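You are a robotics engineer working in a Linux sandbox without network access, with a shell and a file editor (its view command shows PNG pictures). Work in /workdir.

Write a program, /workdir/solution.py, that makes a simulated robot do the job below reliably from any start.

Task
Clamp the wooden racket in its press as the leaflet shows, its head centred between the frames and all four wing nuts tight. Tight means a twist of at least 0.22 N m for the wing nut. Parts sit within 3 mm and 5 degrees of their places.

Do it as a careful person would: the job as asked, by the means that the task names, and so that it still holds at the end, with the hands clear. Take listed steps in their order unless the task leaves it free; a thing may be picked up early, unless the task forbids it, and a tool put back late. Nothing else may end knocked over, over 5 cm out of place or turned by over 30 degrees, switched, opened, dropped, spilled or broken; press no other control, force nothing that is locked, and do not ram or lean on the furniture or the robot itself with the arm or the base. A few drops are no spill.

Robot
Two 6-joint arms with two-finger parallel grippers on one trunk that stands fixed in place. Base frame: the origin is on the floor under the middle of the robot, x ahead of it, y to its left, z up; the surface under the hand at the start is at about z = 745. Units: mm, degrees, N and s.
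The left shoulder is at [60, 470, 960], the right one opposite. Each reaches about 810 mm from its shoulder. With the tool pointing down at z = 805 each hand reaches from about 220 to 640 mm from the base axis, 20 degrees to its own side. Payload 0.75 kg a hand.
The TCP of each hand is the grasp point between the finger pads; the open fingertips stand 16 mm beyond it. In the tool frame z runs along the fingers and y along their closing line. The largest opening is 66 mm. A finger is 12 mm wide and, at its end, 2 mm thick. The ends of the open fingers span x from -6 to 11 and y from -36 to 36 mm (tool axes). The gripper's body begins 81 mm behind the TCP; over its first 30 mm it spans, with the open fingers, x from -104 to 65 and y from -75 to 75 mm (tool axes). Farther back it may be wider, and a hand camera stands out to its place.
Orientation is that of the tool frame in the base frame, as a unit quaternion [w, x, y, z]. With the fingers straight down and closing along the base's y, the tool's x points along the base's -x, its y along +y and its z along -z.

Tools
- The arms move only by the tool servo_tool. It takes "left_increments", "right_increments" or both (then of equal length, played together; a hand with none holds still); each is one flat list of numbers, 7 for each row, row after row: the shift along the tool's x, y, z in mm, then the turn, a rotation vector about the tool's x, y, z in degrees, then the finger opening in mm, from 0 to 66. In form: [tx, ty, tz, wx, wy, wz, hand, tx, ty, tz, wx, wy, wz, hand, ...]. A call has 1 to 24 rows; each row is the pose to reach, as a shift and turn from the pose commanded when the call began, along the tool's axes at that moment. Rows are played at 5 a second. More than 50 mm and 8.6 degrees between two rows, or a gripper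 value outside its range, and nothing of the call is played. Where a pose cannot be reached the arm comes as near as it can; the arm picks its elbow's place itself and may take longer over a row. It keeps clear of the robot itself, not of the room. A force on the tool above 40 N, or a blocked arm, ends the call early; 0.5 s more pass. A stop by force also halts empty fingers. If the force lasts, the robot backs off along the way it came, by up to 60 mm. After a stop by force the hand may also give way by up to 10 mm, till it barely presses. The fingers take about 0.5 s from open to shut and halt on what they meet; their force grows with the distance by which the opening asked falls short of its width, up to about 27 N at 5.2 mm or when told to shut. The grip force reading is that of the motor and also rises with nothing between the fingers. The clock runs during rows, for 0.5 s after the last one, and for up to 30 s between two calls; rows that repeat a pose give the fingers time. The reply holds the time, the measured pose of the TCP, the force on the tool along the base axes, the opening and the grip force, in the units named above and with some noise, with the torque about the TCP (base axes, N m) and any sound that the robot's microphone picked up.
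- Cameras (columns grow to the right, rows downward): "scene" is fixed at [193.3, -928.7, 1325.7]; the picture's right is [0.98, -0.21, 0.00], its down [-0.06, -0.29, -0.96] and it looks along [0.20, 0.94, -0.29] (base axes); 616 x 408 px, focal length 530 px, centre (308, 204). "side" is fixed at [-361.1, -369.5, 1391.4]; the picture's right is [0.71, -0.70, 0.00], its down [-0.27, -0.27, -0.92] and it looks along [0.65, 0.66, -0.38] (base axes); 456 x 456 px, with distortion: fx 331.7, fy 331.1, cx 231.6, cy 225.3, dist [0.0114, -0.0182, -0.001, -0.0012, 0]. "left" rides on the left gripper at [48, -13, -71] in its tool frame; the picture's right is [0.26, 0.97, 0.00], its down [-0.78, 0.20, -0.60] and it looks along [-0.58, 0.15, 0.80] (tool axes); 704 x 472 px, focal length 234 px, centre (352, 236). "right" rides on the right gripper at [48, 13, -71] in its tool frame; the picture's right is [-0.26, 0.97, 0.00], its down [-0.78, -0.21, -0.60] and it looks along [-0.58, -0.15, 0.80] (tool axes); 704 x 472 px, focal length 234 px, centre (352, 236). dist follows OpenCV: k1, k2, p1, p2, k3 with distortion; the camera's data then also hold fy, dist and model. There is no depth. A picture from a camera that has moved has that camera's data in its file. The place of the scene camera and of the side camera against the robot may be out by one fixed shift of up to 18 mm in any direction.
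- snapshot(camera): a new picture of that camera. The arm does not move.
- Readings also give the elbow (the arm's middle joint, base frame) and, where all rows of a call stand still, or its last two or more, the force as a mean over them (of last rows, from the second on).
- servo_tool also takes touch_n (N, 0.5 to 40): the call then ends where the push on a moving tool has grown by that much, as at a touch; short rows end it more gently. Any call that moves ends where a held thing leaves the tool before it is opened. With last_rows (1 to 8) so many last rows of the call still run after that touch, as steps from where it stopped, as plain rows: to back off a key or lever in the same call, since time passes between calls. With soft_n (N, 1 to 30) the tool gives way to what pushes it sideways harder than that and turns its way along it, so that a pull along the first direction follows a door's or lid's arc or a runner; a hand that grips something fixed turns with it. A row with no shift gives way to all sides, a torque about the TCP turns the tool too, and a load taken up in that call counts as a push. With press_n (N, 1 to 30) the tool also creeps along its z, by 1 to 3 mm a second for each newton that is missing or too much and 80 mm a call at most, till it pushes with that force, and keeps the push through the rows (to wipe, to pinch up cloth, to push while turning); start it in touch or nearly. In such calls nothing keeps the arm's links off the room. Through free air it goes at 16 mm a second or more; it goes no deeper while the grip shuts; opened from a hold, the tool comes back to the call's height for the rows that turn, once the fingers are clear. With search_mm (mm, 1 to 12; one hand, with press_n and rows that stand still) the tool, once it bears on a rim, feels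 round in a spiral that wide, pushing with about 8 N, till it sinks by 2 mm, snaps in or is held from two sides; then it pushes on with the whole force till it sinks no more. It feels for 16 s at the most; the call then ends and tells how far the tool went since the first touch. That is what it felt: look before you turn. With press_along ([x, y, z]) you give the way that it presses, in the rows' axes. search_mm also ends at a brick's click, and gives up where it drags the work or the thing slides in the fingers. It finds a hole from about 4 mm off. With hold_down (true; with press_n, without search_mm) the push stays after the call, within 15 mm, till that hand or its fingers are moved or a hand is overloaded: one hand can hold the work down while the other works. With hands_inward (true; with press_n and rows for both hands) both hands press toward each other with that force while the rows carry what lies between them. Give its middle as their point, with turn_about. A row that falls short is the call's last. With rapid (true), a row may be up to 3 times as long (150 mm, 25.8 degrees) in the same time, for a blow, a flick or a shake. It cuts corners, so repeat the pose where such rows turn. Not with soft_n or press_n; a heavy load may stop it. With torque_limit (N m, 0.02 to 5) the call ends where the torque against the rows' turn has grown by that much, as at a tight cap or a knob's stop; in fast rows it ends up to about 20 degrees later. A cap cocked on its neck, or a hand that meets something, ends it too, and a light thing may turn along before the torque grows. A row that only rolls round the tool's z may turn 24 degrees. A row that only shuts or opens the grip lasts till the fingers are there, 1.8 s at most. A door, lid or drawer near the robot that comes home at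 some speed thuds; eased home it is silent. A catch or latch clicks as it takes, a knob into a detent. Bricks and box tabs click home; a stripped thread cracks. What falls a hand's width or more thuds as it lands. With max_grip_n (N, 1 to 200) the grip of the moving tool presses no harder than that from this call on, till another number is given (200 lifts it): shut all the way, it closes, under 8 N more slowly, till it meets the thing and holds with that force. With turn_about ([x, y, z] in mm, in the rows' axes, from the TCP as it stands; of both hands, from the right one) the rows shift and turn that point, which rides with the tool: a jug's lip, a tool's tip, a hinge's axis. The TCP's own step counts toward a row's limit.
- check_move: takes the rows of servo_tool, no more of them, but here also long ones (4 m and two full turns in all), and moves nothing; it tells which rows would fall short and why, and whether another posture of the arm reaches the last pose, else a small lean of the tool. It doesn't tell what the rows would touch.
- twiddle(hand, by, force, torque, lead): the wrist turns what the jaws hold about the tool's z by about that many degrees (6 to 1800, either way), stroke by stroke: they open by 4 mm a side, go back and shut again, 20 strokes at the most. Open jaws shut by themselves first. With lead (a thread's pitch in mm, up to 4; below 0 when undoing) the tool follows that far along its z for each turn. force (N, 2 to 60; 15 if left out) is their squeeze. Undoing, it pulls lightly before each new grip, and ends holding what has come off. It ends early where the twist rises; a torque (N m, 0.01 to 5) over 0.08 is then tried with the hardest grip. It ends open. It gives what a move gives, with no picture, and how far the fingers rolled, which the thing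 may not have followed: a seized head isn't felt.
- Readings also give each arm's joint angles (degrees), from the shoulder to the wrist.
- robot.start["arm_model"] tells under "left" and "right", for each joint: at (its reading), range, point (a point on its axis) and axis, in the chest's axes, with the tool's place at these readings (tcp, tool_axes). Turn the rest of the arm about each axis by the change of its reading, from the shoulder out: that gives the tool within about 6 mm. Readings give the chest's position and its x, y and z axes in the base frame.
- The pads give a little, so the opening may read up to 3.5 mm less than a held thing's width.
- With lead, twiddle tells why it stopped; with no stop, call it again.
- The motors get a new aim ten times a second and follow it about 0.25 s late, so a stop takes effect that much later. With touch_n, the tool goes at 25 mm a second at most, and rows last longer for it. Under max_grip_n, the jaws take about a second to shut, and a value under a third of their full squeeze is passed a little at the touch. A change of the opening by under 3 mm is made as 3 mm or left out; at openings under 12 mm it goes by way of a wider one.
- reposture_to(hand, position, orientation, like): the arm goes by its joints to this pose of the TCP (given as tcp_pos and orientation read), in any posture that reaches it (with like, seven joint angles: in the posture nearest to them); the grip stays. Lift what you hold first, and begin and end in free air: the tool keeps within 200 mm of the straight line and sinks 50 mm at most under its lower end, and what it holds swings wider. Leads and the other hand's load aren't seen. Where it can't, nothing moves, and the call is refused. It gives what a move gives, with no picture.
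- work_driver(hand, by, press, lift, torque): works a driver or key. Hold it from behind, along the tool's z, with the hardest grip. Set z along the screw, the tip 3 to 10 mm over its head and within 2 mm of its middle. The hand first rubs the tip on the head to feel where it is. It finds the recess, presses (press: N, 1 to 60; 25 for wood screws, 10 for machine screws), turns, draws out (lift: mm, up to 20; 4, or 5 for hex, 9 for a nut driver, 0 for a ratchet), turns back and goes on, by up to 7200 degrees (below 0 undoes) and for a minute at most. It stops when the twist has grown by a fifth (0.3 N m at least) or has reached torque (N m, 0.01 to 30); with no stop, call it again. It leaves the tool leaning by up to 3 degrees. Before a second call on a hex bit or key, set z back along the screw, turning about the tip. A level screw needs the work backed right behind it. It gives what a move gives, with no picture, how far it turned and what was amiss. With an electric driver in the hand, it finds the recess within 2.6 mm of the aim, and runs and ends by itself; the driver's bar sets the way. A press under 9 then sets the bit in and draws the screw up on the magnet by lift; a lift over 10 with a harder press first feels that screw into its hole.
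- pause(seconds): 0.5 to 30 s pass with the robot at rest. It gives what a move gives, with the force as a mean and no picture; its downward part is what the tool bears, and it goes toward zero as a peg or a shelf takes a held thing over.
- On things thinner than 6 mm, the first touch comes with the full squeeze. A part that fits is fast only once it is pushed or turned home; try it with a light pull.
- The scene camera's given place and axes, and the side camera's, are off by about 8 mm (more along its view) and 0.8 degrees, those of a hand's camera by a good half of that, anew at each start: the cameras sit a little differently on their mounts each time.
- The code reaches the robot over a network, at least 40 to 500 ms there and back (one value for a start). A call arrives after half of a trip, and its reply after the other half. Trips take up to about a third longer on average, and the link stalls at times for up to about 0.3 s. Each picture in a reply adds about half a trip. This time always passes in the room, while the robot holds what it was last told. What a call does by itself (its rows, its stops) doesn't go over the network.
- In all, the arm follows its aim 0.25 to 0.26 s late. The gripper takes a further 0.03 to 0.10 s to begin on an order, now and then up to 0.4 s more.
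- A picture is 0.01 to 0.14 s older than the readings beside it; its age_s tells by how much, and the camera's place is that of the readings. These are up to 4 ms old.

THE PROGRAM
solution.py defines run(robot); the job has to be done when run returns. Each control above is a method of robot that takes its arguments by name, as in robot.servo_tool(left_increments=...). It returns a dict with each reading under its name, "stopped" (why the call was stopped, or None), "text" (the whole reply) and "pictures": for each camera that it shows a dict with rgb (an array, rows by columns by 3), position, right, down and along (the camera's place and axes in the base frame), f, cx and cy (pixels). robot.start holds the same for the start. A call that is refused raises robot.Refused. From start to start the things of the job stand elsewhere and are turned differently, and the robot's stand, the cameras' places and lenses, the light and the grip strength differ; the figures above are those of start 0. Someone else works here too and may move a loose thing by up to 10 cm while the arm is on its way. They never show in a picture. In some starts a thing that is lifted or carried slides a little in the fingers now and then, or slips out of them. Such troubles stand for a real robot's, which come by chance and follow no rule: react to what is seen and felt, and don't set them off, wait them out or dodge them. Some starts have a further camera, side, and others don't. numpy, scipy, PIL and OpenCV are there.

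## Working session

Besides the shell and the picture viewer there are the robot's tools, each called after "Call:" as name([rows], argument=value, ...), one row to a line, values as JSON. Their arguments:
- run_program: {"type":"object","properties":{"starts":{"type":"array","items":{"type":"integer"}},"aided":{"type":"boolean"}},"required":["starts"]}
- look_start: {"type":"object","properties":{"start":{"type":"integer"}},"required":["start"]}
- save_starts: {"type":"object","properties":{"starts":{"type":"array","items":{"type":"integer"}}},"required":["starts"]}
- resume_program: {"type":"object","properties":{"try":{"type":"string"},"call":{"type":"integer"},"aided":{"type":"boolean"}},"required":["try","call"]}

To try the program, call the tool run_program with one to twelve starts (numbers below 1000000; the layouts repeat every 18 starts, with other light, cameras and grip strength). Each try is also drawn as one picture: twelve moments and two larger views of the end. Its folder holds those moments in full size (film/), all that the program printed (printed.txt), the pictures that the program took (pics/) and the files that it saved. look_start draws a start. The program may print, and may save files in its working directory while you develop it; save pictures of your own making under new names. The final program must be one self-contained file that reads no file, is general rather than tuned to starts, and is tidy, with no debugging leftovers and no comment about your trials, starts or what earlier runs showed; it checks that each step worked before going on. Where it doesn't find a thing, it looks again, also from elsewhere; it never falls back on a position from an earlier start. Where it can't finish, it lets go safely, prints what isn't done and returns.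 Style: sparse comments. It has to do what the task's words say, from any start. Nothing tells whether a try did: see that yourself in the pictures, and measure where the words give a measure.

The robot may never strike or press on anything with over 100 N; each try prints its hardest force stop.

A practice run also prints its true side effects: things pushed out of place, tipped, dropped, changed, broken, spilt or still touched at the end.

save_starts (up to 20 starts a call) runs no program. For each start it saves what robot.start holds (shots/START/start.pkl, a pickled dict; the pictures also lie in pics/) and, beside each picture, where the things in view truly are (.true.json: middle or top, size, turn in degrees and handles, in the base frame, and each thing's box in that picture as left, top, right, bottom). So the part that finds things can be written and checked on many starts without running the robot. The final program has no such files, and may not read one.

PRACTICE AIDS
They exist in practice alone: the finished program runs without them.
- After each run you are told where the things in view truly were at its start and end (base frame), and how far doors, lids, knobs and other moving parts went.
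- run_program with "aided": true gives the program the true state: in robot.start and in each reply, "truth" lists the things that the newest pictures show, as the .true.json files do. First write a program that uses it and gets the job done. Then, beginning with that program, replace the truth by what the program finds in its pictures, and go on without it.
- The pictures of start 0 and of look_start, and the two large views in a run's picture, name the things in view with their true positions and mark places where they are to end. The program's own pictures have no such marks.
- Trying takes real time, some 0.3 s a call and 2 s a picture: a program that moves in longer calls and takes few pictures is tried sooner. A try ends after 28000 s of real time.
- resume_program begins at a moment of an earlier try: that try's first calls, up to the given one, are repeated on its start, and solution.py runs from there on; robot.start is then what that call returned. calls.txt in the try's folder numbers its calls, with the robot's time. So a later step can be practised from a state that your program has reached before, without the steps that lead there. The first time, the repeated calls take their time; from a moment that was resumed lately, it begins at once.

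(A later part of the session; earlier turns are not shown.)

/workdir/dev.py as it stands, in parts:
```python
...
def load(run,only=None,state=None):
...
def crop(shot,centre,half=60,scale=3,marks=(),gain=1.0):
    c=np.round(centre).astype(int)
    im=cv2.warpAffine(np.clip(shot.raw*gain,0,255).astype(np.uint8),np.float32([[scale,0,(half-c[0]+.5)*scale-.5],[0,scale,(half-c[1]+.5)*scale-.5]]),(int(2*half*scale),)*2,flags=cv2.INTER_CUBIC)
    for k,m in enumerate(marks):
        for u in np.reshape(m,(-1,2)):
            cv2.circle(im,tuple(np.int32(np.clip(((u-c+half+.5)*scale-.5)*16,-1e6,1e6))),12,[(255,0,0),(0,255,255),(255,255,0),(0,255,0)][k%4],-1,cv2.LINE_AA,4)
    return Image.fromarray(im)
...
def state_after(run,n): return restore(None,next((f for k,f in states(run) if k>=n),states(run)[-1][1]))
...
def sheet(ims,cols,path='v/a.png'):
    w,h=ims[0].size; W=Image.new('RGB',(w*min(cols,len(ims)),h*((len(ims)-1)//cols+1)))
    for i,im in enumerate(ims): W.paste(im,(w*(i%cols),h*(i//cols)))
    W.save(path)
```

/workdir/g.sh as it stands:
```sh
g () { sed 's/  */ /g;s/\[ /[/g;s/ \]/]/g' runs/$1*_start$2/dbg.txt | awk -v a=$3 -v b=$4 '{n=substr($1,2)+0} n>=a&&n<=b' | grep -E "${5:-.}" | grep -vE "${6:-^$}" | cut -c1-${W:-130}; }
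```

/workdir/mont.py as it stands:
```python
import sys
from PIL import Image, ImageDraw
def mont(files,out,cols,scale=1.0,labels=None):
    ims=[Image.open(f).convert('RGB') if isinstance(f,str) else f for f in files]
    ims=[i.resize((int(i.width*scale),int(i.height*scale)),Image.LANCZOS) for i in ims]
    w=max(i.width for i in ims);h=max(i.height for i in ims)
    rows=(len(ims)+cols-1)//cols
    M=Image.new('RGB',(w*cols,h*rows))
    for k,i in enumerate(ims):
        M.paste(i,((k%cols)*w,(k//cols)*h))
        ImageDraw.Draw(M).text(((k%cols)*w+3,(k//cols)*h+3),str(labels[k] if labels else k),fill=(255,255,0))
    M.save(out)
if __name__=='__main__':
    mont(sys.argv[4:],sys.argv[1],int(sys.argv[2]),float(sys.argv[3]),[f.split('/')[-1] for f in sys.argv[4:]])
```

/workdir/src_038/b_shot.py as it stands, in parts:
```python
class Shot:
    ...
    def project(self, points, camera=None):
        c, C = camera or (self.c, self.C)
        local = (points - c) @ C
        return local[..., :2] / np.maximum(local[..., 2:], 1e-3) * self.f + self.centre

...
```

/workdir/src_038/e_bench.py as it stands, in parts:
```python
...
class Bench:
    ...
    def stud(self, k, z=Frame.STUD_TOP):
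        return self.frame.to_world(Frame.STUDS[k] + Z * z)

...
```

```bash
cd /workdir && . ./g.sh; W=170 g 038 39 487 1300 . 'stops so far|torque grew' | head -150
```

```text
[487] washer [1.06 0.82 0.] 0.63
[487] washer [0.51 1.09 0.] 0.64
[487] sighted [0.75 0.82 -0.04] 0.19
[487] CHECKPOINT 9 slip_on clock 1048.70 cpu 46.58
[490] close washer [323.82 -188.24 763.5] [0.66 0.36 0.] 0.00 0.77 grip right 90.00 0
[494] shut [-0.76 -1.43 -1.32] 20.80
[496] held washer 20.80 [0.73 0.5 0.28 0.49 0.24 0.19] [-0.15 -0.32 -0.15]
[496] restage washer [322.09 -133.1 764.7] 0.00 0.00
[504] staged [1.39 0.18 -1.2] 0.00 0.73
[509] close washer [321.82 -133.08 763.5] [-1.66 -0.17 0.] 0.00 0.73 grip left 270.00 27
[517] shut [0.85 -1.56 1.55] 20.50
[519] held washer 20.50 [0.63 0.35 0.28 0.24 0.25 0.49] [-0.14 0.68 -0.17]
[524] held washer 20.50 [0.56 0.28 0.28 0.28 0.26 0.45] [0.21 0.54 0.04]
[524] stud [-1.36 1.69 0.] 0.54
[524] stud [3.07 6.45 0.] 0.27
[524] sighted [4.24 -1.78 -6.18] 5.24
[532] onto washer 1 0 [0.18 0.28 4.11] [2.47 1.5 -3.94]
[534] held washer 20.50 [0.25 0.1 0.3 0.14 0.33 0.37] [-0.11 -0.6 0.02]
[534] TROUBLE slip_on the washer has turned in the fingers
[550] candidate Board [324. -216. 1.77] 0.71
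[550] track Board [324.81 -216.93 1.76] [0.81 -0.93 -0.01] 1.00 [0.11 0.14 0.09]
[557] scan was[328 -302 764]/0:0.68 win[386 -300 764]/0:0.52 win[382 -187 764]/0:0.51 win[384 -243 764]/0:0.49 was[327 -245 764]/0:0.65 win[380 -131 764]/0:0.48 was[325 -
[564] scan was[328 -302 764]/0:0.68 was[324 -131 764]/0:0.71 win[384 -243 764]/0:0.53 win[386 -300 764]/0:0.53 win[382 -187 764]/0:0.49 win[380 -131 764]/0:0.47 was[326 -
[568] close washer [322.73 -131.52 763.5] [-1.52 -0.13 0.] 0.00 0.75 grip left 270.00 27
[572] shut [-0.47 -0.08 0.61] 20.50
[574] held washer 20.50 [0.68 0.38 0.28 0.25 0.28 0.53] [0.22 0.46 0.06]
[579] held washer 20.50 [0.52 0.3 0.28 0.3 0.25 0.38] [0.35 0.07 0.19]
[579] stud [-1.75 1.81 0.] 0.57
[579] stud [3.17 6.02 0.] 0.28
[579] sighted [4.37 -2.25 -6.82] 6.11
[587] onto washer 1 0 [0.51 -0.21 4.03] [3.1 1.15 -5.91]
[589] held washer 20.10 [0.24 0.09 0.29 0.1 0.34 0.4] [-1.06 -0.43 -0.53]
[589] TROUBLE slip_on the washer has turned in the fingers
[605] candidate Board [324. -216. 1.76] 0.72
[605] track Board [324.76 -217.26 1.72] [0.76 -1.26 -0.04] 0.99 [0.11 0.14 0.09]
[612] scan win[386 -300 764]/0:0.53 win[381 -131 764]/0:0.52 win[382 -188 764]/0:0.51 was[326 -246 764]/0:0.67 win[384 -244 764]/0:0.50 was[328 -302 764]/0:0.66 was[324 -
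[619] scan was[328 -302 764]/0:0.66 win[384 -243 764]/0:0.54 win[386 -299 764]/0:0.54 was[325 -130 764]/0:0.69 win[382 -187 764]/0:0.49 win[380 -131 764]/0:0.47 was[327 -
[623] close washer [323.03 -130.49 763.5] [-1.88 -0.19 0.] 0.00 0.73 grip left 270.00 27
[627] shut [-0.01 -0.99 -1.35] 20.50
[629] held washer 20.50 [0.66 0.37 0.3 0.24 0.28 0.53] [0.13 0.5 0.01]
[634] held washer 20.50 [0.51 0.28 0.28 0.29 0.26 0.42] [0.37 0.27 0.18]
[634] stud [-1.42 1.54 0.] 0.52
[634] stud [3.05 6.49 0.] 0.27
[634] sighted [4.44 -2.23 -6.46] 5.64
[646] onto washer 1 0 [-0.29 0.47 3.99] [2.53 1.68 -4.5]
[648] held washer 20.50 [0.26 0.08 0.35 0.07 0.38 0.35] [-3.7 0.47 -2.18]
[648] TROUBLE slip_on the washer has turned in the fingers
[664] candidate Board [324. -216. 1.72] 0.72
[664] track Board [324.68 -217.51 1.76] [0.68 -1.51 0.04] 0.99 [0.11 0.14 0.09]
[671] scan win[386 -300 764]/0:0.52 was[326 -246 764]/0:0.67 win[382 -187 764]/0:0.51 win[384 -244 764]/0:0.50 was[328 -302 764]/0:0.66 was[326 -130 764]/0:0.65 win[381 -
[678] scan was[328 -302 764]/0:0.66 win[384 -244 764]/0:0.56 win[386 -300 764]/0:0.55 was[326 -130 764]/0:0.69 win[382 -187 764]/0:0.49 win[380 -131 764]/0:0.48 was[326 -
[682] close washer [324.14 -129.96 763.5] [-1.9 0.46 0.] 0.00 0.74 grip left 270.00 27
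[686] shut [1.44 -0.04 -1.11] 20.50
[688] held washer 20.50 [0.63 0.38 0.29 0.25 0.27 0.56] [0.28 0.89 0.04]
[693] held washer 20.50 [0.44 0.27 0.26 0.25 0.23 0.35] [0.16 -0.53 0.17]
[693] stud [-1.8 2. 0.] 0.55
[693] stud [-1.76 5.84 0.] 0.29
[693] sighted [-1.22 1.64 -0.9] 1.15
[705] onto washer 1 0 [0.01 0.8 3.19] [0.96 -1.11 -6.97]
[707] held washer 20.50 [0.62 0.41 0.27 0.27 0.25 0.5] [0.09 0.15 0.03]
[713] washer [-1.43 -1.44 0.] 0.72
[713] washer [-0.98 -0.39 0.] 0.65
[713] sighted [-0.83 -1.85 -1.02] 0.27
[713] CHECKPOINT 10 slip_on clock 1585.30 cpu 100.01
[716] close washer [325.7 -244.86 763.5] [-0.76 1.09 0.] 0.00 0.75 grip right 90.00 0
[720] shut [0.42 0.2 -0.4] 20.80
[722] held washer 20.80 [0.74 0.48 0.31 0.47 0.23 0.16] [-0.41 -0.38 -0.3]
[722] restage washer [322.1 -133.55 764.7] 0.00 0.00
[730] staged [0.49 0.76 -1.2] 0.00 0.71
[735] close washer [321.22 -132.99 763.5] [-1.36 -0.2 0.] 0.00 0.74 grip left 270.00 27
[739] shut [0.37 1.04 -1.38] 20.50
[741] held washer 20.50 [0.62 0.36 0.26 0.25 0.28 0.54] [0.11 0.66 -0.03]
[746] held washer 20.50 [0.33 0.13 0.1 0.06 0.11 0.23] [0.24 0.63 0.06]
[746] stud [-1.74 1.54 0.] 0.63
[746] stud [-0.25 2.81 0.] 0.58
[746] sighted [0.73 1.15 -2.03] 0.62
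[758] onto washer 2 0 [0.68 -0.05 3.61] [3.28 0.17 0.47]
[763] held washer 20.50 [0.27 0.1 0.12 0.05 0.12 0.16] [0.34 0.63 0.12]
[763] stud [-1.16 1.32 0.] 0.66
[763] stud [-0.45 3.01 0.] 0.57
[763] sighted [0.78 1.07 -1.83] 0.44
[775] onto washer 2 0 [0.77 -0.91 3.67] [2.58 0.21 0.54]
[779] onto washer 2 -1.40 [0.13 0.33 3.66] [1.19 -0.1 -5.72]
[781] held washer 20.50 [0.39 0.28 0.18 0.18 0.21 0.31] [-0.74 -0.46 -0.37]
[787] washer [2.34 -0.61 0.] 0.63
[787] washer [1.01 -1.19 0.] 0.54
[787] sighted [0.51 -0.34 1.6] 0.49
[787] CHECKPOINT 11 slip_on clock 1730.20 cpu 102.24
[792] close washer [327.53 -301.17 763.5] [-0.76 0.8 0.] 0.00 0.76 grip right 90.00 0
[796] shut [0.05 -1.24 -0.3] 20.80
[798] held washer 20.80 [0.72 0.5 0.27 0.49 0.24 0.15] [0.05 -0.44 -0.05]
[798] restage washer [322.1 -133.55 764.7] 0.00 0.00
[806] staged [0.92 0.06 -1.2] 0.00 0.72
[811] close washer [321.47 -133.96 763.5] [-1.55 -0.47 0.] 0.00 0.72 grip left 270.00 27
[819] shut [0.19 -1.07 -1.06] 20.50
[821] held washer 20.50 [0.66 0.36 0.28 0.24 0.28 0.52] [-0.19 0.54 -0.18]
[826] held washer 20.50 [0.36 0.34 0.17 0.26 0.19 0.28] [0.26 0.77 0.05]
[826] stud [-1.46 -1.02 0.] 0.49
[826] stud [1.25 -0.08 0.] 0.50
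[826] sighted [0.67 -3.51 -2.99] 1.08
[832] onto washer 3 0 [-0.15 -0.19 2.16] [-0.84 0.63 -7.26]
[834] held washer 20.50 [0.56 0.32 0.33 0.24 0.34 0.52] [0.36 -0.71 0.31]
[840] washer [1.06 -1.08 0.] 0.58
[840] washer [0.63 -0.92 0.] 0.55
[840] sighted [0.69 -0.64 0.48] 0.06
[840] CHECKPOINT 12 slip_on clock 1836.00 cpu 104.12
[844] candidate Board [324. -216. 1.76] 0.73
[844] track Board [324.91 -217.3 1.71] [0.91 -1.3 -0.05] 0.99 [0.11 0.13 0.08]
[851] scan win[386 -300 764]/0:0.52 win[381 -131 764]/0:0.52 win[384 -244 764]/0:0.51 win[382 -187 764]/0:0.51
[854] close wing nut [381.01 -131.74 764.] [0.35 -0.64 0.] 0.00 0.73 grip right 4.00 0
[858] shut [-0.37 2.19 0.67] 13.20
[860] held wing nut 13.20 [0.69 0.52 0.52 0.26 0.24 0.19] [0.07 -0.14 0.01]
[860] restage wing nut [260. 0. 756.2] 0.00 0.00
[868] staged [-0.94 -0.94 -1.2] 0.00 0.71
[873] close wing nut [258.52 -0.86 755.] [-0.54 0.08 0.] 0.00 0.61 grip left 272.00 0
[879] shut [-0.87 -0.29 -0.28] 13.20
[881] held wing nut 13.20 [0.66 0.49 0.54 0.31 0.32 0.29] [0.63 -0.37 0.46]
[887] held wing nut 13.20 [0.64 0.48 0.53 0.32 0.32 0.28] [-0.13 -0.19 -0.06]
[887] washer [-1.6 0.85 0.] 0.80
[887] washer [-1.57 1.84 0.] 0.75
[887] sighted [-1.27 1.39 -0.26] 0.68
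[893] onto wing nut 0 0 [0.05 -0.25 4.06] [-0.59 0.34 -5.92]
[895] first stroke 0.02 [0.99 0.13 -6.8]
[901] stroke [-2.3 0.02 -3.83] 0.06 19.80 None
[905] stroke [-0.8 -0.69 -2.58] 0.04 20.10 None
[909] stroke [-0.29 -0.4 -0.97] -0.01 20.50 None
[913] stroke [-0.89 -0.69 -1.85] 0.03 20.10 None
[917] stroke [-1.8 -0.68 -2.12] 0.06 20.50 None
[921] stroke [-1.7 -0.99 -1.6] 0.04 20.10 None
[925] stroke [-0.99 -1.01 0.11] 0.07 20.50 None
[929] stroke [-0.69 -0.88 0.34] -0.00 20.10 None
[933] stroke [-0.48 -1.08 -0.33] 0.06 20.50 None
[940] wing nut [-0.61 2.24 0.] 0.60
[940] wing nut [-0.97 2.81 0.] 0.61
[940] sighted [-0.59 2.93 -0.86] 0.13
[940] CHECKPOINT 13 start_nut clock 2063.20 cpu 110.61
[943] close wing nut [382.39 -191.05 764.] [0.03 -3.58 0.] 0.00 0.74 grip right 4.00 0
[947] shut [0.23 0.83 -0.03] 13.20
[949] held wing nut 13.20 [0.69 0.51 0.5 0.27 0.21 0.17] [-0.13 -0.11 -0.1]
[949] restage wing nut [260. 0. 756.2] 0.00 0.00
[957] staged [-0.21 1.25 -1.2] 0.00 0.69
[963] close wing nut [259.01 1.26 755.] [-0.78 0.01 0.] 0.00 0.64 grip left 272.00 0
[969] shut [-0.14 -1.72 0.67] 13.20
[971] held wing nut 13.20 [0.65 0.5 0.53 0.3 0.34 0.27] [0.87 -0.38 0.58]
[977] held wing nut 13.20 [0.36 0.35 0.34 0.33 0.15 0.22] [-0.09 0.49 -0.12]
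[977] washer [-0.12 2.29 0.] 0.76
[977] washer [0.94 2.69 0.] 0.74
[977] sighted [0.61 3.14 -1.54] 0.52
[981] onto wing nut 1 0 [0.19 0.07 3.28] [2.96 -0.08 -4.44]
[983] first stroke -0.00 [0.15 -5.54 -7.77]
```

```bash
cd /workdir && . ./g.sh; W=170 g 038 39 983 1300 . 'stops so far|torque grew|scan|candidate' | head -70; cat src/c_parts.py
```

```text
[983] first stroke -0.00 [0.15 -5.54 -7.77]
[989] stroke [-1.16 -0.4 -1.48] -0.00 20.10 None
[993] stroke [-1.89 -0.36 -1.94] 0.00 20.10 None
[997] stroke [-1.78 -0.16 -1.17] -0.03 20.10 None
[1001] stroke [-0.88 -0.6 -1.18] -0.01 20.10 None
[1005] stroke [-0.85 -0.03 -0.65] 0.06 20.10 None
[1009] stroke [-0.95 0.15 -0.24] 0.02 20.10 None
[1013] stroke [0.26 -0.39 0.01] -0.06 20.10 None
[1017] stroke [-0.15 0.14 -0.28] 0.02 20.10 None
[1021] stroke [-0.04 0.05 0.06] 0.02 20.10 None
[1028] wing nut [-2.91 3.82 0.] 0.17
[1031] track TopFrame [456.44 282.54 -2.98] [0.44 -1.46 -1.21] 0.59 [0.15 0.14 0.11]
[1035] wing nut [4.09 7.2 0.] 0.13
[1038] track TopFrame [456.77 282.6 -2.99] [0.77 -1.4 -0.01] 0.57 [0.15 0.14 0.1]
[1042] wing nut [-4.97 -5.53 0.] 0.16
[1045] track TopFrame [456.91 282.41 -2.91] [0.91 -1.59 0.07] 0.61 [0.16 0.14 0.11]
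[1049] wing nut [1.4 -2.15 0.] 0.17
[1049] wing nut [-0.79 5.9 0.] 0.08
[1052] track TopFrame [456.71 282.6 -2.97] [0.71 -1.4 -0.06] 0.58 [0.15 0.14 0.11]
[1052] TROUBLE start_nut a wing nut is not on its stud
[1056] wing nut [1.49 -2.69 0.] 0.16
[1059] track TopFrame [456.68 282.62 -3.] [0.68 -1.38 -0.03] 0.57 [0.15 0.14 0.11]
[1063] wing nut [3.84 6.89 0.] 0.13
[1066] track TopFrame [456.81 282.35 -2.96] [0.81 -1.65 0.04] 0.60 [0.15 0.14 0.1]
[1070] wing nut [6.65 7.89 0.] 0.12
[1073] track TopFrame [456.89 282.29 -2.89] [0.89 -1.71 0.06] 0.57 [0.16 0.15 0.11]
[1077] wing nut [1.33 -2.01 0.] 0.16
[1080] track TopFrame [456.69 282.27 -3.] [0.69 -1.73 -0.11] 0.58 [0.16 0.14 0.11]
[1083] track Board [324.71 -223.03 1.04] [0.71 0.97 -0.67] 1.00 [0.11 0.13 0.09]
[1102] close wing nut [386.73 438.02 750.92] [-1.06 0.04 0.] 115.00 0.64 grip left 70.00 -20
[1105] TEXT servo_tool stopped in row 6 (left hand): the force on the tool passed its limit at 42 N (the readings are from after the stop); the commanded pose is now the 
[1105] TROUBLE start_nut the left arm was stopped: stopped in row 6 (left hand): the force on the tool passed its limit at 42 N (the readings are from after the stop); th
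[1110] wing nut [-3.21 -1.13 0.] 0.16
[1113] track TopFrame [456.89 281.63 -3.53] [0.89 -2.37 -0.53] 0.57 [0.16 0.14 0.11]
[1117] wing nut [8.24 6.4 0.] 0.13
[1120] track TopFrame [457.05 281.41 -3.42] [1.05 -2.59 0.11] 0.60 [0.15 0.14 0.11]
[1124] wing nut [5.42 8.05 0.] 0.13
[1127] track TopFrame [457.01 281.31 -3.46] [1.01 -2.69 -0.04] 0.57 [0.16 0.14 0.11]
[1131] wing nut [-4.12 -0.73 0.] 0.16
[1134] track TopFrame [456.63 281.42 -3.41] [0.63 -2.58 0.06] 0.60 [0.15 0.14 0.11]
[1137] track Board [324.46 -223.07 1.05] [0.46 0.93 0.01] 0.99 [0.11 0.14 0.08]
[1156] close wing nut [386.78 438.08 750.92] [-1.21 -0.84 0.] 115.00 0.64 grip left 70.00 -20
[1159] TEXT servo_tool stopped in row 6 (left hand): the force on the tool passed its limit at 46 N (the readings are from after the stop); the commanded pose is now the 
[1159] TROUBLE start_nut the left arm was stopped: stopped in row 6 (left hand): the force on the tool passed its limit at 46 N (the readings are from after the stop); th
[1164] wing nut [-6.15 2.98 0.] 0.15
[1167] track TopFrame [457.69 281.19 -3.55] [-2.31 -2.81 -0.15] 0.58 [0.16 0.14 0.12]
[1171] wing nut [7.66 7.7 0.] 0.13
[1174] track TopFrame [457.56 280.98 -3.63] [-2.44 -3.02 -0.08] 0.56 [0.15 0.14 0.11]
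[1178] wing nut [-5.05 -5.68 0.] 0.18
[1178] wing nut [-8.47 3.01 0.] 0.03
[1181] track TopFrame [457.93 281.31 -3.6] [-2.07 -2.69 0.03] 0.62 [0.15 0.13 0.1]
[1185] wing nut [-3.53 -0.81 0.] 0.16
[1188] track TopFrame [457.61 280.87 -3.59] [-2.39 -3.13 0.01] 0.62 [0.15 0.14 0.11]
[1191] track Board [324.67 -223.16 1.03] [0.67 0.84 -0.01] 0.99 [0.11 0.14 0.09]
[1210] close wing nut [386.92 438.04 750.92] [-0.72 -0.88 0.] 115.00 0.64 grip left 70.00 -20
[1213] TEXT servo_tool stopped in row 6 (left hand): the force on the tool passed its limit at 46 N (the readings are from after the stop); the commanded pose is now the 
[1213] TROUBLE start_nut the left arm was stopped: stopped in row 6 (left hand): the force on the tool passed its limit at 46 N (the readings are from after the stop); th
[1218] wing nut [-3.31 -2.82 0.] 0.17
[1218] wing nut [-4.12 3.67 0.] 0.05
[1221] track TopFrame [458.95 280.91 -3.67] [-1.05 0.91 -0.08] 0.62 [0.16 0.14 0.11]
[1225] wing nut [-3.08 -3.94 0.] 0.14
[1228] track TopFrame [459.19 280.67 -3.66] [-0.81 0.67 0.01] 0.61 [0.16 0.13 0.11]
[1232] wing nut [-5.09 -5.24 0.] 0.18
[1232] wing nut [-8.67 2.94 0.] 0.04
[1235] track TopFrame [459.24 280.6 -3.73] [-0.76 0.6 -0.07] 0.59 [0.15 0.14 0.1]
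[1239] wing nut [-7.78 2.69 0.] 0.15
[1242] track TopFrame [459.26 280.63 -3.74] [-0.74 0.63 -0.01] 0.61 [0.15 0.14 0.1]
[1245] track Board [324.84 -222.85 1.02] [0.84 1.15 -0.01] 1.00 [0.11 0.14 0.09]
[1264] close wing nut [386.9 437.92 750.92] [-0.77 -0.77 0.] 115.00 0.65 grip left 70.00 -20
[1267] TEXT servo_tool stopped in row 4 (left hand): the force on the tool passed its limit at 40 N (the readings are from after the stop); the commanded pose is now the 


def circle(radius, z, count=20):
    return np.array([radius * heading(a) + z * Z for a in np.arange(count) * 360 / count])


def prism(cap, through):
    """Faces of a prism, each with its outward normal."""
    centre, other = cap.mean(0) + through / 2, cap + through
    faces = [cap, other] + [np.array([cap[i - 1], cap[i], other[i], other[i - 1]]) for i in range(len(cap))]
    normals = [unit(np.cross(f[1] - f[0], f[2] - f[1])) for f in faces]
    return [(f, n * np.sign(n @ (f.mean(0) - centre))) for f, n in zip(faces, normals)]


def compare(rgb, clear, likeness, drawings):
    """How well each drawing of a part fits at every shift, by its colour and by its edges."""
    logs = np.log(rgb + 10)
    like = likeness(rgb + 4).astype(np.float32)
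    slope = cv2.Scharr(logs, -1, 1, 0) + 1j * cv2.Scharr(logs, -1, 0, 1)
    grain = (slope ** 2).sum(-1) / ((np.abs(slope) ** 2).sum(-1) + 10)

    def spread(image, weights):
        return cv2.matchTemplate(np.float32(image * clear), np.float32(weights), cv2.TM_CCORR)

    def mean(weights, total=None):
        total = spread(like, weights) if total is None else total
        return total / np.maximum(spread(1, weights), 0.5 * weights.sum() + 1e-3)

    for shade, own, around in drawings:
        slope = cv2.Scharr(shade, -1, 1, 0) + 1j * cv2.Scharr(shade, -1, 0, 1)
        line = slope ** 2
        edges = mean(np.abs(line), spread(grain.real, line.real) + spread(grain.imag, line.imag))
        yield 0.5 * (mean(own) - mean(around)) + 0.5 * edges


def summit(scores):
    """The highest score and its place, to a fraction of a cell."""
    i, j = np.unravel_index(scores[1:-1, 1:-1].argmax(), np.subtract(scores.shape, 2))
    near = scores[i:i + 3, j:j + 3]
    shifts = [np.clip(0.5 * (a - c) / min(a - 2 * b + c, -1e-6), -1, 1) for a, b, c in (near[1], near[:, 1])]
    return near[1, 1], np.array([j + 1, i + 1]) + shifts


class Part:
    """A fitting. `p` is the middle of its height on its axis, the third column of `R` that axis."""
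    shiny = True
    score = 0.0
    pad_x = PAD_X
    pivots = (0, -20, 20, -40, 40, 65)
    lying = 90

    def __init__(self, p, R=np.eye(3)):
        self.p, self.R = np.asarray(p, float), R

    @property
    def tilt(self):
        return np.degrees(np.arccos(np.clip(self.R[2, 2], -1, 1)))

    def points(self):
        return np.concatenate([face for face, _ in self.faces]) @ self.R.T + self.p

    def depth(self):
        """How far it reaches below its middle."""
        return self.p[2] - self.points()[:, 2].min()

    def pinch(self):
        """The point to take it by, its width there, how far the fingertips pass it, and the camera's headings."""
        if self.tilt < 10:
            return self.p, self.width, 3.5 + (self.height < 5), np.arange(0, 360, 15.0)
        return self.p + self.R[:, 2] * self.height / 4, self.width, 3.5, bearing(self.R[:, 2]) + np.array([0, 180])

    def draw(self, shot, corner, size):
        """Its shading in a window of a picture, where its own colour shows, and its surroundings."""
        fine = 3
        canvas = np.zeros((size * fine, size * fine, 3), np.float32)
        shown = []
        for index, (face, normal) in enumerate(self.faces):
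            face, normal = face @ self.R.T + self.p, self.R @ normal
            if normal @ (shot.c - face[0]) > 0:
                shown.append((norm(face.mean(0) - shot.c), index, face, normal))
        for _, index, face, normal in sorted(shown, key=lambda entry: -entry[0]):
            top = normal[2] > 0.4
            layers = [(face, (1 if top or not self.shiny else 0.6, top or not self.shiny, 1))]
            if index < 2:
                layers.append((face.mean(0) + (face - face.mean(0)) * self.bore / self.width, (0.5, 0, 1)))
            for outline, colour in layers:
                uv = (shot.project(outline) - corner + 0.5) * fine - 0.5
                cv2.fillConvexPoly(canvas, np.int32(np.round(uv * 16)), [float(v) for v in colour], shift=4)
        band = int(2.5 * fine * shot.f / norm(self.p - shot.c)) * 2 + 3
        canvas[..., 2] = cv2.dilate(canvas[..., 2], cv2.getStructuringElement(cv2.MORPH_ELLIPSE, (band, band))) - canvas[..., 2]
        return cv2.split(cv2.resize(canvas, (size, size), interpolation=cv2.INTER_AREA))

    def fitted(self, shot, reach, normal=Z, along=None):
        """This part, slid in the plane with that normal (and near a line `along`) to where it shows best."""
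        middle = shot.project(self.p)
        scale = shot.f / max((self.p - shot.c) @ shot.C[:, 2], 20)
        half = int(np.abs(shot.project(self.points()) - middle).max() + 3 * scale + 3)
        slack = int(reach * scale) + 2
        if half > 110 or (middle < 0).any() or (middle > shot.size).any():
            return type(self)(self.p, self.R)
        corner = np.round(middle) - half
        window = np.dstack(np.meshgrid(*[np.arange(-slack, 2 * half + slack + 1.0)] * 2)) + corner
        scores, = compare(shot.sample(shot.rgb, window), shot.sees(window), self.likeness,
                          [self.draw(shot, corner, 2 * half + 1)])
        if along is not None:
            across = unit(shot.project(self.p + along) - middle) @ [[0, 1], [-1, 0]]
            aside = np.dstack(np.meshgrid(*[np.arange(-slack, slack + 1.0)] * 2)) @ across / scale
            scores = scores - np.maximum(np.abs(aside) - 1.2, 0)
        score, at = summit(scores)
        ray = shot.C @ np.r_[(middle + at - slack - shot.centre) / shot.f, 1]
        part = type(self)(shot.c + ray * ((self.p - shot.c) @ normal) / (ray @ normal), self.R)
        part.score = float(score) - 0.3 * (1 - shot.sees(shot.project(part.points())).mean()) * (shot.opening > 26)
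        return part

    def sighted(self, shots):
        """Where the lines of sight cross, trusting their bearings most; None if they don't."""
        rows, sides = [Z / 3], [self.p[2] / 3]
        fits = [self.fitted(shot, 8) for shot in shots]
        for shot, seen in zip(shots, fits):
            dbg(self.name, seen.p - self.p, seen.score)  #dbg
            if seen.score < 0.6 * self.sure:
                return None
            across = unit(np.cross(Z, seen.p - shot.c))
            trust = 1.2 * max(seen.score / max(fit.score for fit in fits), 0.7) ** 3
            for row in (4 * across, trust * np.cross(unit(seen.p - shot.c), across)):
                rows.append(row)
                sides.append(row @ seen.p)
        p, (misfit,), *_ = np.linalg.lstsq(rows, sides, rcond=None)
        dbg("sighted", p - self.p, misfit)  #dbg
        return p if misfit < 9 else None

    @classmethod
    def glimpses(cls, shot, count=8):
        """Places where a picture shows something like this part."""
        cell = 1.25
        middle = shot.ground(shot.centre - [0, 90], TABLE)
        grid = np.dstack([*np.meshgrid(*[np.arange(-200, 201) * cell] * 2), np.full((401, 401), 14.0)]) + middle
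        uv = shot.project(grid)
        radius = norm(np.dstack(np.meshgrid(*[np.arange(-14, 15) * cell] * 2)))
        disc = np.float32(ramp(radius, cls.blob + 0.7, cls.blob - 0.7))
        around = np.float32((radius > cls.span / 2 * 0.9 + 1) & (radius < cls.span / 2 + 5))
        scores, = compare(shot.sample(shot.rgb, uv), shot.sees(uv), cls.likeness, [(disc, disc, around)])
        grid, places = grid[14:-14, 14:-14], []
        while len(places) < count and scores.max() > 0.15:
            places.append(grid[np.unravel_index(scores.argmax(), scores.shape)])
            scores[norm(grid - places[-1]) < cls.span * 0.7] = 0
        return places


class Spacer(Part):
    name, width, span, height, bore, blob, sure, shiny = "spacer", 18.0, 18.0, 9.5, 8.0, 9.5, 0.47, False
    faces = prism(circle(9, -4.75), 9.5 * Z)
    seldom_tipped, pivots = 0.09, (0,)
    attitudes = [np.eye(3)] + [rot(Z * yaw) @ rot(Y * tilt) for tilt, last in ((42, 360), (90, 180)) for yaw in range(0, last, 30)]

    @staticmethod
    def likeness(rgb):
        return ramp(rgb.max(-1), 125, 65) * ramp(redness(rgb), -0.22, -0.12) * ramp(warmth(rgb), 0.5, 0.3)


class Washer(Part):
    name, width, span, height, bore, blob, sure = "washer", 22.0, 22.0, 3.0, 7.8, 11.0, 0.44
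    faces = prism(circle(11, -1.5), 3 * Z)
    seldom_tipped = 0.15
    attitudes = [np.eye(3)] + [rot(Z * yaw) @ rot(Y * 28) for yaw in range(0, 360, 45)]

    @staticmethod
    def likeness(rgb):
        grey = ramp(redness(rgb), -0.22, -0.12) * ramp(warmth(rgb), 0.35, 0.2) * ramp(rgb.max(-1), 12, 24)
        return grey * (0.7 + 0.3 * ramp(np.abs(rgb[..., 1] - 165), 30, 60))


class Nut(Part):
    """Its wings lie along its x axis. It stands, lies level on its hub, or lies tipped onto its wings."""
    name, width, span, height, bore, blob, sure, pad_x = "wing nut", 14.0, 36.0, 20.0, 7.4, 9.0, 0.28, 0.5
    seldom_tipped, lying = 0.03, 115
    WING = np.array([[6, -7.5], [12, -5], [17, 1], [18, 6], [15.5, 10], [11, 9], [7.5, 3], [6, -1]])
    faces = prism(circle(7, -10), 9 * Z)
    for sign in (1, -1):
        faces = faces + prism(np.insert(WING * [sign, 1], 1, -1.8, 1), 3.6 * Y)
    attitudes = [rot(Z * yaw) @ rot(X * tilt) for tilt, last in ((0, 180), (90, 360), (115, 360)) for yaw in range(0, last, 20)]

    def pinch(self):
        """Upright it is taken by the hub, lying by the tips of its wings."""
        if self.tilt < 10:
            return self.p - 5.5 * Z, self.width, 2.3, bearing(self.R[:, 0]) + np.array([0, 180])
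        return self.p + 5.5 * self.R[:, 2], self.span, 7.0, bearing(self.R[:, 2]) + np.array([0, 180])

    def turned(self, shot, reach):
        """This upright nut with its wings as a picture shows them."""
        best = self
        for turns in (range(0, 180, 15), (-8, 0, 8), (-4, 0, 4)):
            best = max((Nut(best.p, rot(Z * turn) @ best.R).fitted(shot, reach) for turn in turns), key=lambda nut: nut.score)
        return best

    @staticmethod
    def likeness(rgb):
        return ramp(np.log(rgb[..., 1] / rgb[..., 2]), 0.55, 0.85) * ramp(redness(rgb), 0.02, 0.14)


class Stud(Part):
    """The threaded end of a stud, with `p` at its very top."""
    name, width, bore, sure, shiny = "stud", 5.2, 0.0, 0.4, False
    faces = prism(circle(2.7, -0.6, 12), -14.4 * Z)

    @staticmethod
    def likeness(rgb):
        return ramp(warmth(rgb), 0.55, 0.3) * (ramp(rgb.max(-1), 185, 130) + ramp(rgb.min(-1), 195, 225))
```

```bash
cd /workdir && cat dev.py | head -120; ls runs/038_start39 | head -40; sed -n 975,995p runs/038_start39/calls.txt | cut -c1-200
```

```text
from lib import *
import lib,glob,json
from PIL import Image
from vis0 import truth
from mont import mont
class Fake:
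    def __init__(s,st): s.start=st
def load(run,only=None,state=None):
    run=glob.glob(f'/workdir/runs/{run}'+('' if run.endswith('/') else '*'))[0]
    state=state or max(glob.glob(run+'/state_*.pkl'),key=lambda f:int(f.split('_')[-1][:-4]))
    job=restore(None,state); shots={}
    files=sorted([f for f in glob.glob(run+'/pics/*.png') if not f.split('/')[-1].startswith('000') and ('left' in f or 'right' in f)],key=lambda f:int(f.split('/')[-1].split('_')[0]))
    job.log=pickle.load(open(run+'/log.pkl','rb')); E=[e for e in job.log if e['kind']=='shot']
    for e,f in zip(E,files[len(files)-len(E):]):
        if only and e['n'] not in only: continue
        arm=getattr(job,e['side']); s=Shot.__new__(Shot); s.__dict__.update(e['d']); s.arm=arm
        s.raw=np.array(Image.open(f).convert('RGB'))
        s.rgb=cv2.GaussianBlur(s.raw.astype(np.float32),(0,0),0.7)/arm.cast; s.update(); shots[e['n']]=s
    return job,shots
def crop(shot,centre,half=60,scale=3,marks=(),gain=1.0):
    c=np.round(centre).astype(int)
    im=cv2.warpAffine(np.clip(shot.raw*gain,0,255).astype(np.uint8),np.float32([[scale,0,(half-c[0]+.5)*scale-.5],[0,scale,(half-c[1]+.5)*scale-.5]]),(int(2*half*scale),)*2,flags=cv2.INTER_CUBIC)
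    for k,m in enumerate(marks):
        for u in np.reshape(m,(-1,2)):
            cv2.circle(im,tuple(np.int32(np.clip(((u-c+half+.5)*scale-.5)*16,-1e6,1e6))),12,[(255,0,0),(0,255,255),(255,255,0),(0,255,0)][k%4],-1,cv2.LINE_AA,4)
    return Image.fromarray(im)
def ortho(shots,x0,x1,y0,y1,z,px=1.0,gain=1.0):
    g=np.dstack([*np.meshgrid(np.arange(x0,x1,1/px),np.arange(y0,y1,1/px),indexing='ij'),np.zeros((len(np.arange(x0,x1,1/px)),len(np.arange(y0,y1,1/px))))+z])
    out=np.zeros(g.shape);best=np.zeros(g.shape[:2])
    for s in shots:
        uv=s.project(g);w=s.sees(uv)/norm(g-s.c);m=w>best;out[m]=s.sample(s.rgb,uv)[m];best=np.maximum(best,w)
    return np.clip(out*gain,0,255).astype(np.uint8)
import re
def states(run): return sorted((int(f.split('_')[-1][:-4]),f) for f in glob.glob(f'/workdir/runs/{run}/state_*.pkl'))
def state_after(run,n): return restore(None,next((f for k,f in states(run) if k>=n),states(run)[-1][1]))
def state_before(run,n): return restore(None,[f for k,f in states(run) if k<n][-1])
def calls(run,pat): return sorted({int(m) for m in re.findall(r'\[(\d+)\] '+pat,open(f'/workdir/runs/{run}/dbg.txt').read())})
def sheet(ims,cols,path='v/a.png'):
    w,h=ims[0].size; W=Image.new('RGB',(w*min(cols,len(ims)),h*((len(ims)-1)//cols+1)))
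    for i,im in enumerate(ims): W.paste(im,(w*(i%cols),h*(i//cols)))
    W.save(path)
calls.txt
dbg.txt
film
film.png
log.pkl
pics
printed.txt
solution.py
state_100.pkl
state_1268.pkl
state_159.pkl
state_231.pkl
state_295.pkl
state_357.pkl
state_388.pkl
state_42.pkl
state_420.pkl
state_424.pkl
state_487.pkl
state_713.pkl
state_787.pkl
state_840.pkl
state_940.pkl
975 2143.4 s snapshot
976 2145.8 s servo_tool
977 2146.2 s snapshot
978 2148.5 s servo_tool
979 2150.8 s servo_tool
980 2153.6 s servo_tool
981 2154.0 s snapshot
982 2156.4 s servo_tool
983 2159.2 s servo_tool
984 2160.7 s servo_tool
985 2163.5 s servo_tool
986 2165.4 s servo_tool
987 2167.8 s servo_tool
988 2169.3 s servo_tool
989 2172.5 s servo_tool
990 2174.0 s servo_tool
991 2177.2 s servo_tool
992 2178.5 s servo_tool
993 2181.7 s servo_tool
994 2183.3 s servo_tool
995 2186.4 s servo_tool
```

```bash
cd /workdir && cat > an24.py <<'E'
from dev import *
run='038_start39'
job,shots=load(run,only=[975,977,981,522,524,691,693,893,887])
print(sorted(shots))
j=state_after(run,940)
ims=[]
for n in sorted(shots):
    s=shots[n]; k=0 if n in (893,887) else 1
    st=j.bench.stud(k)
    ims.append(crop(s,s.project(st),70,2.5,marks=[s.project(st)]))
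sheet(ims,5)
E
python3 an24.py
```

```text
[522, 524, 691, 693, 887, 893, 975, 977, 981]
```

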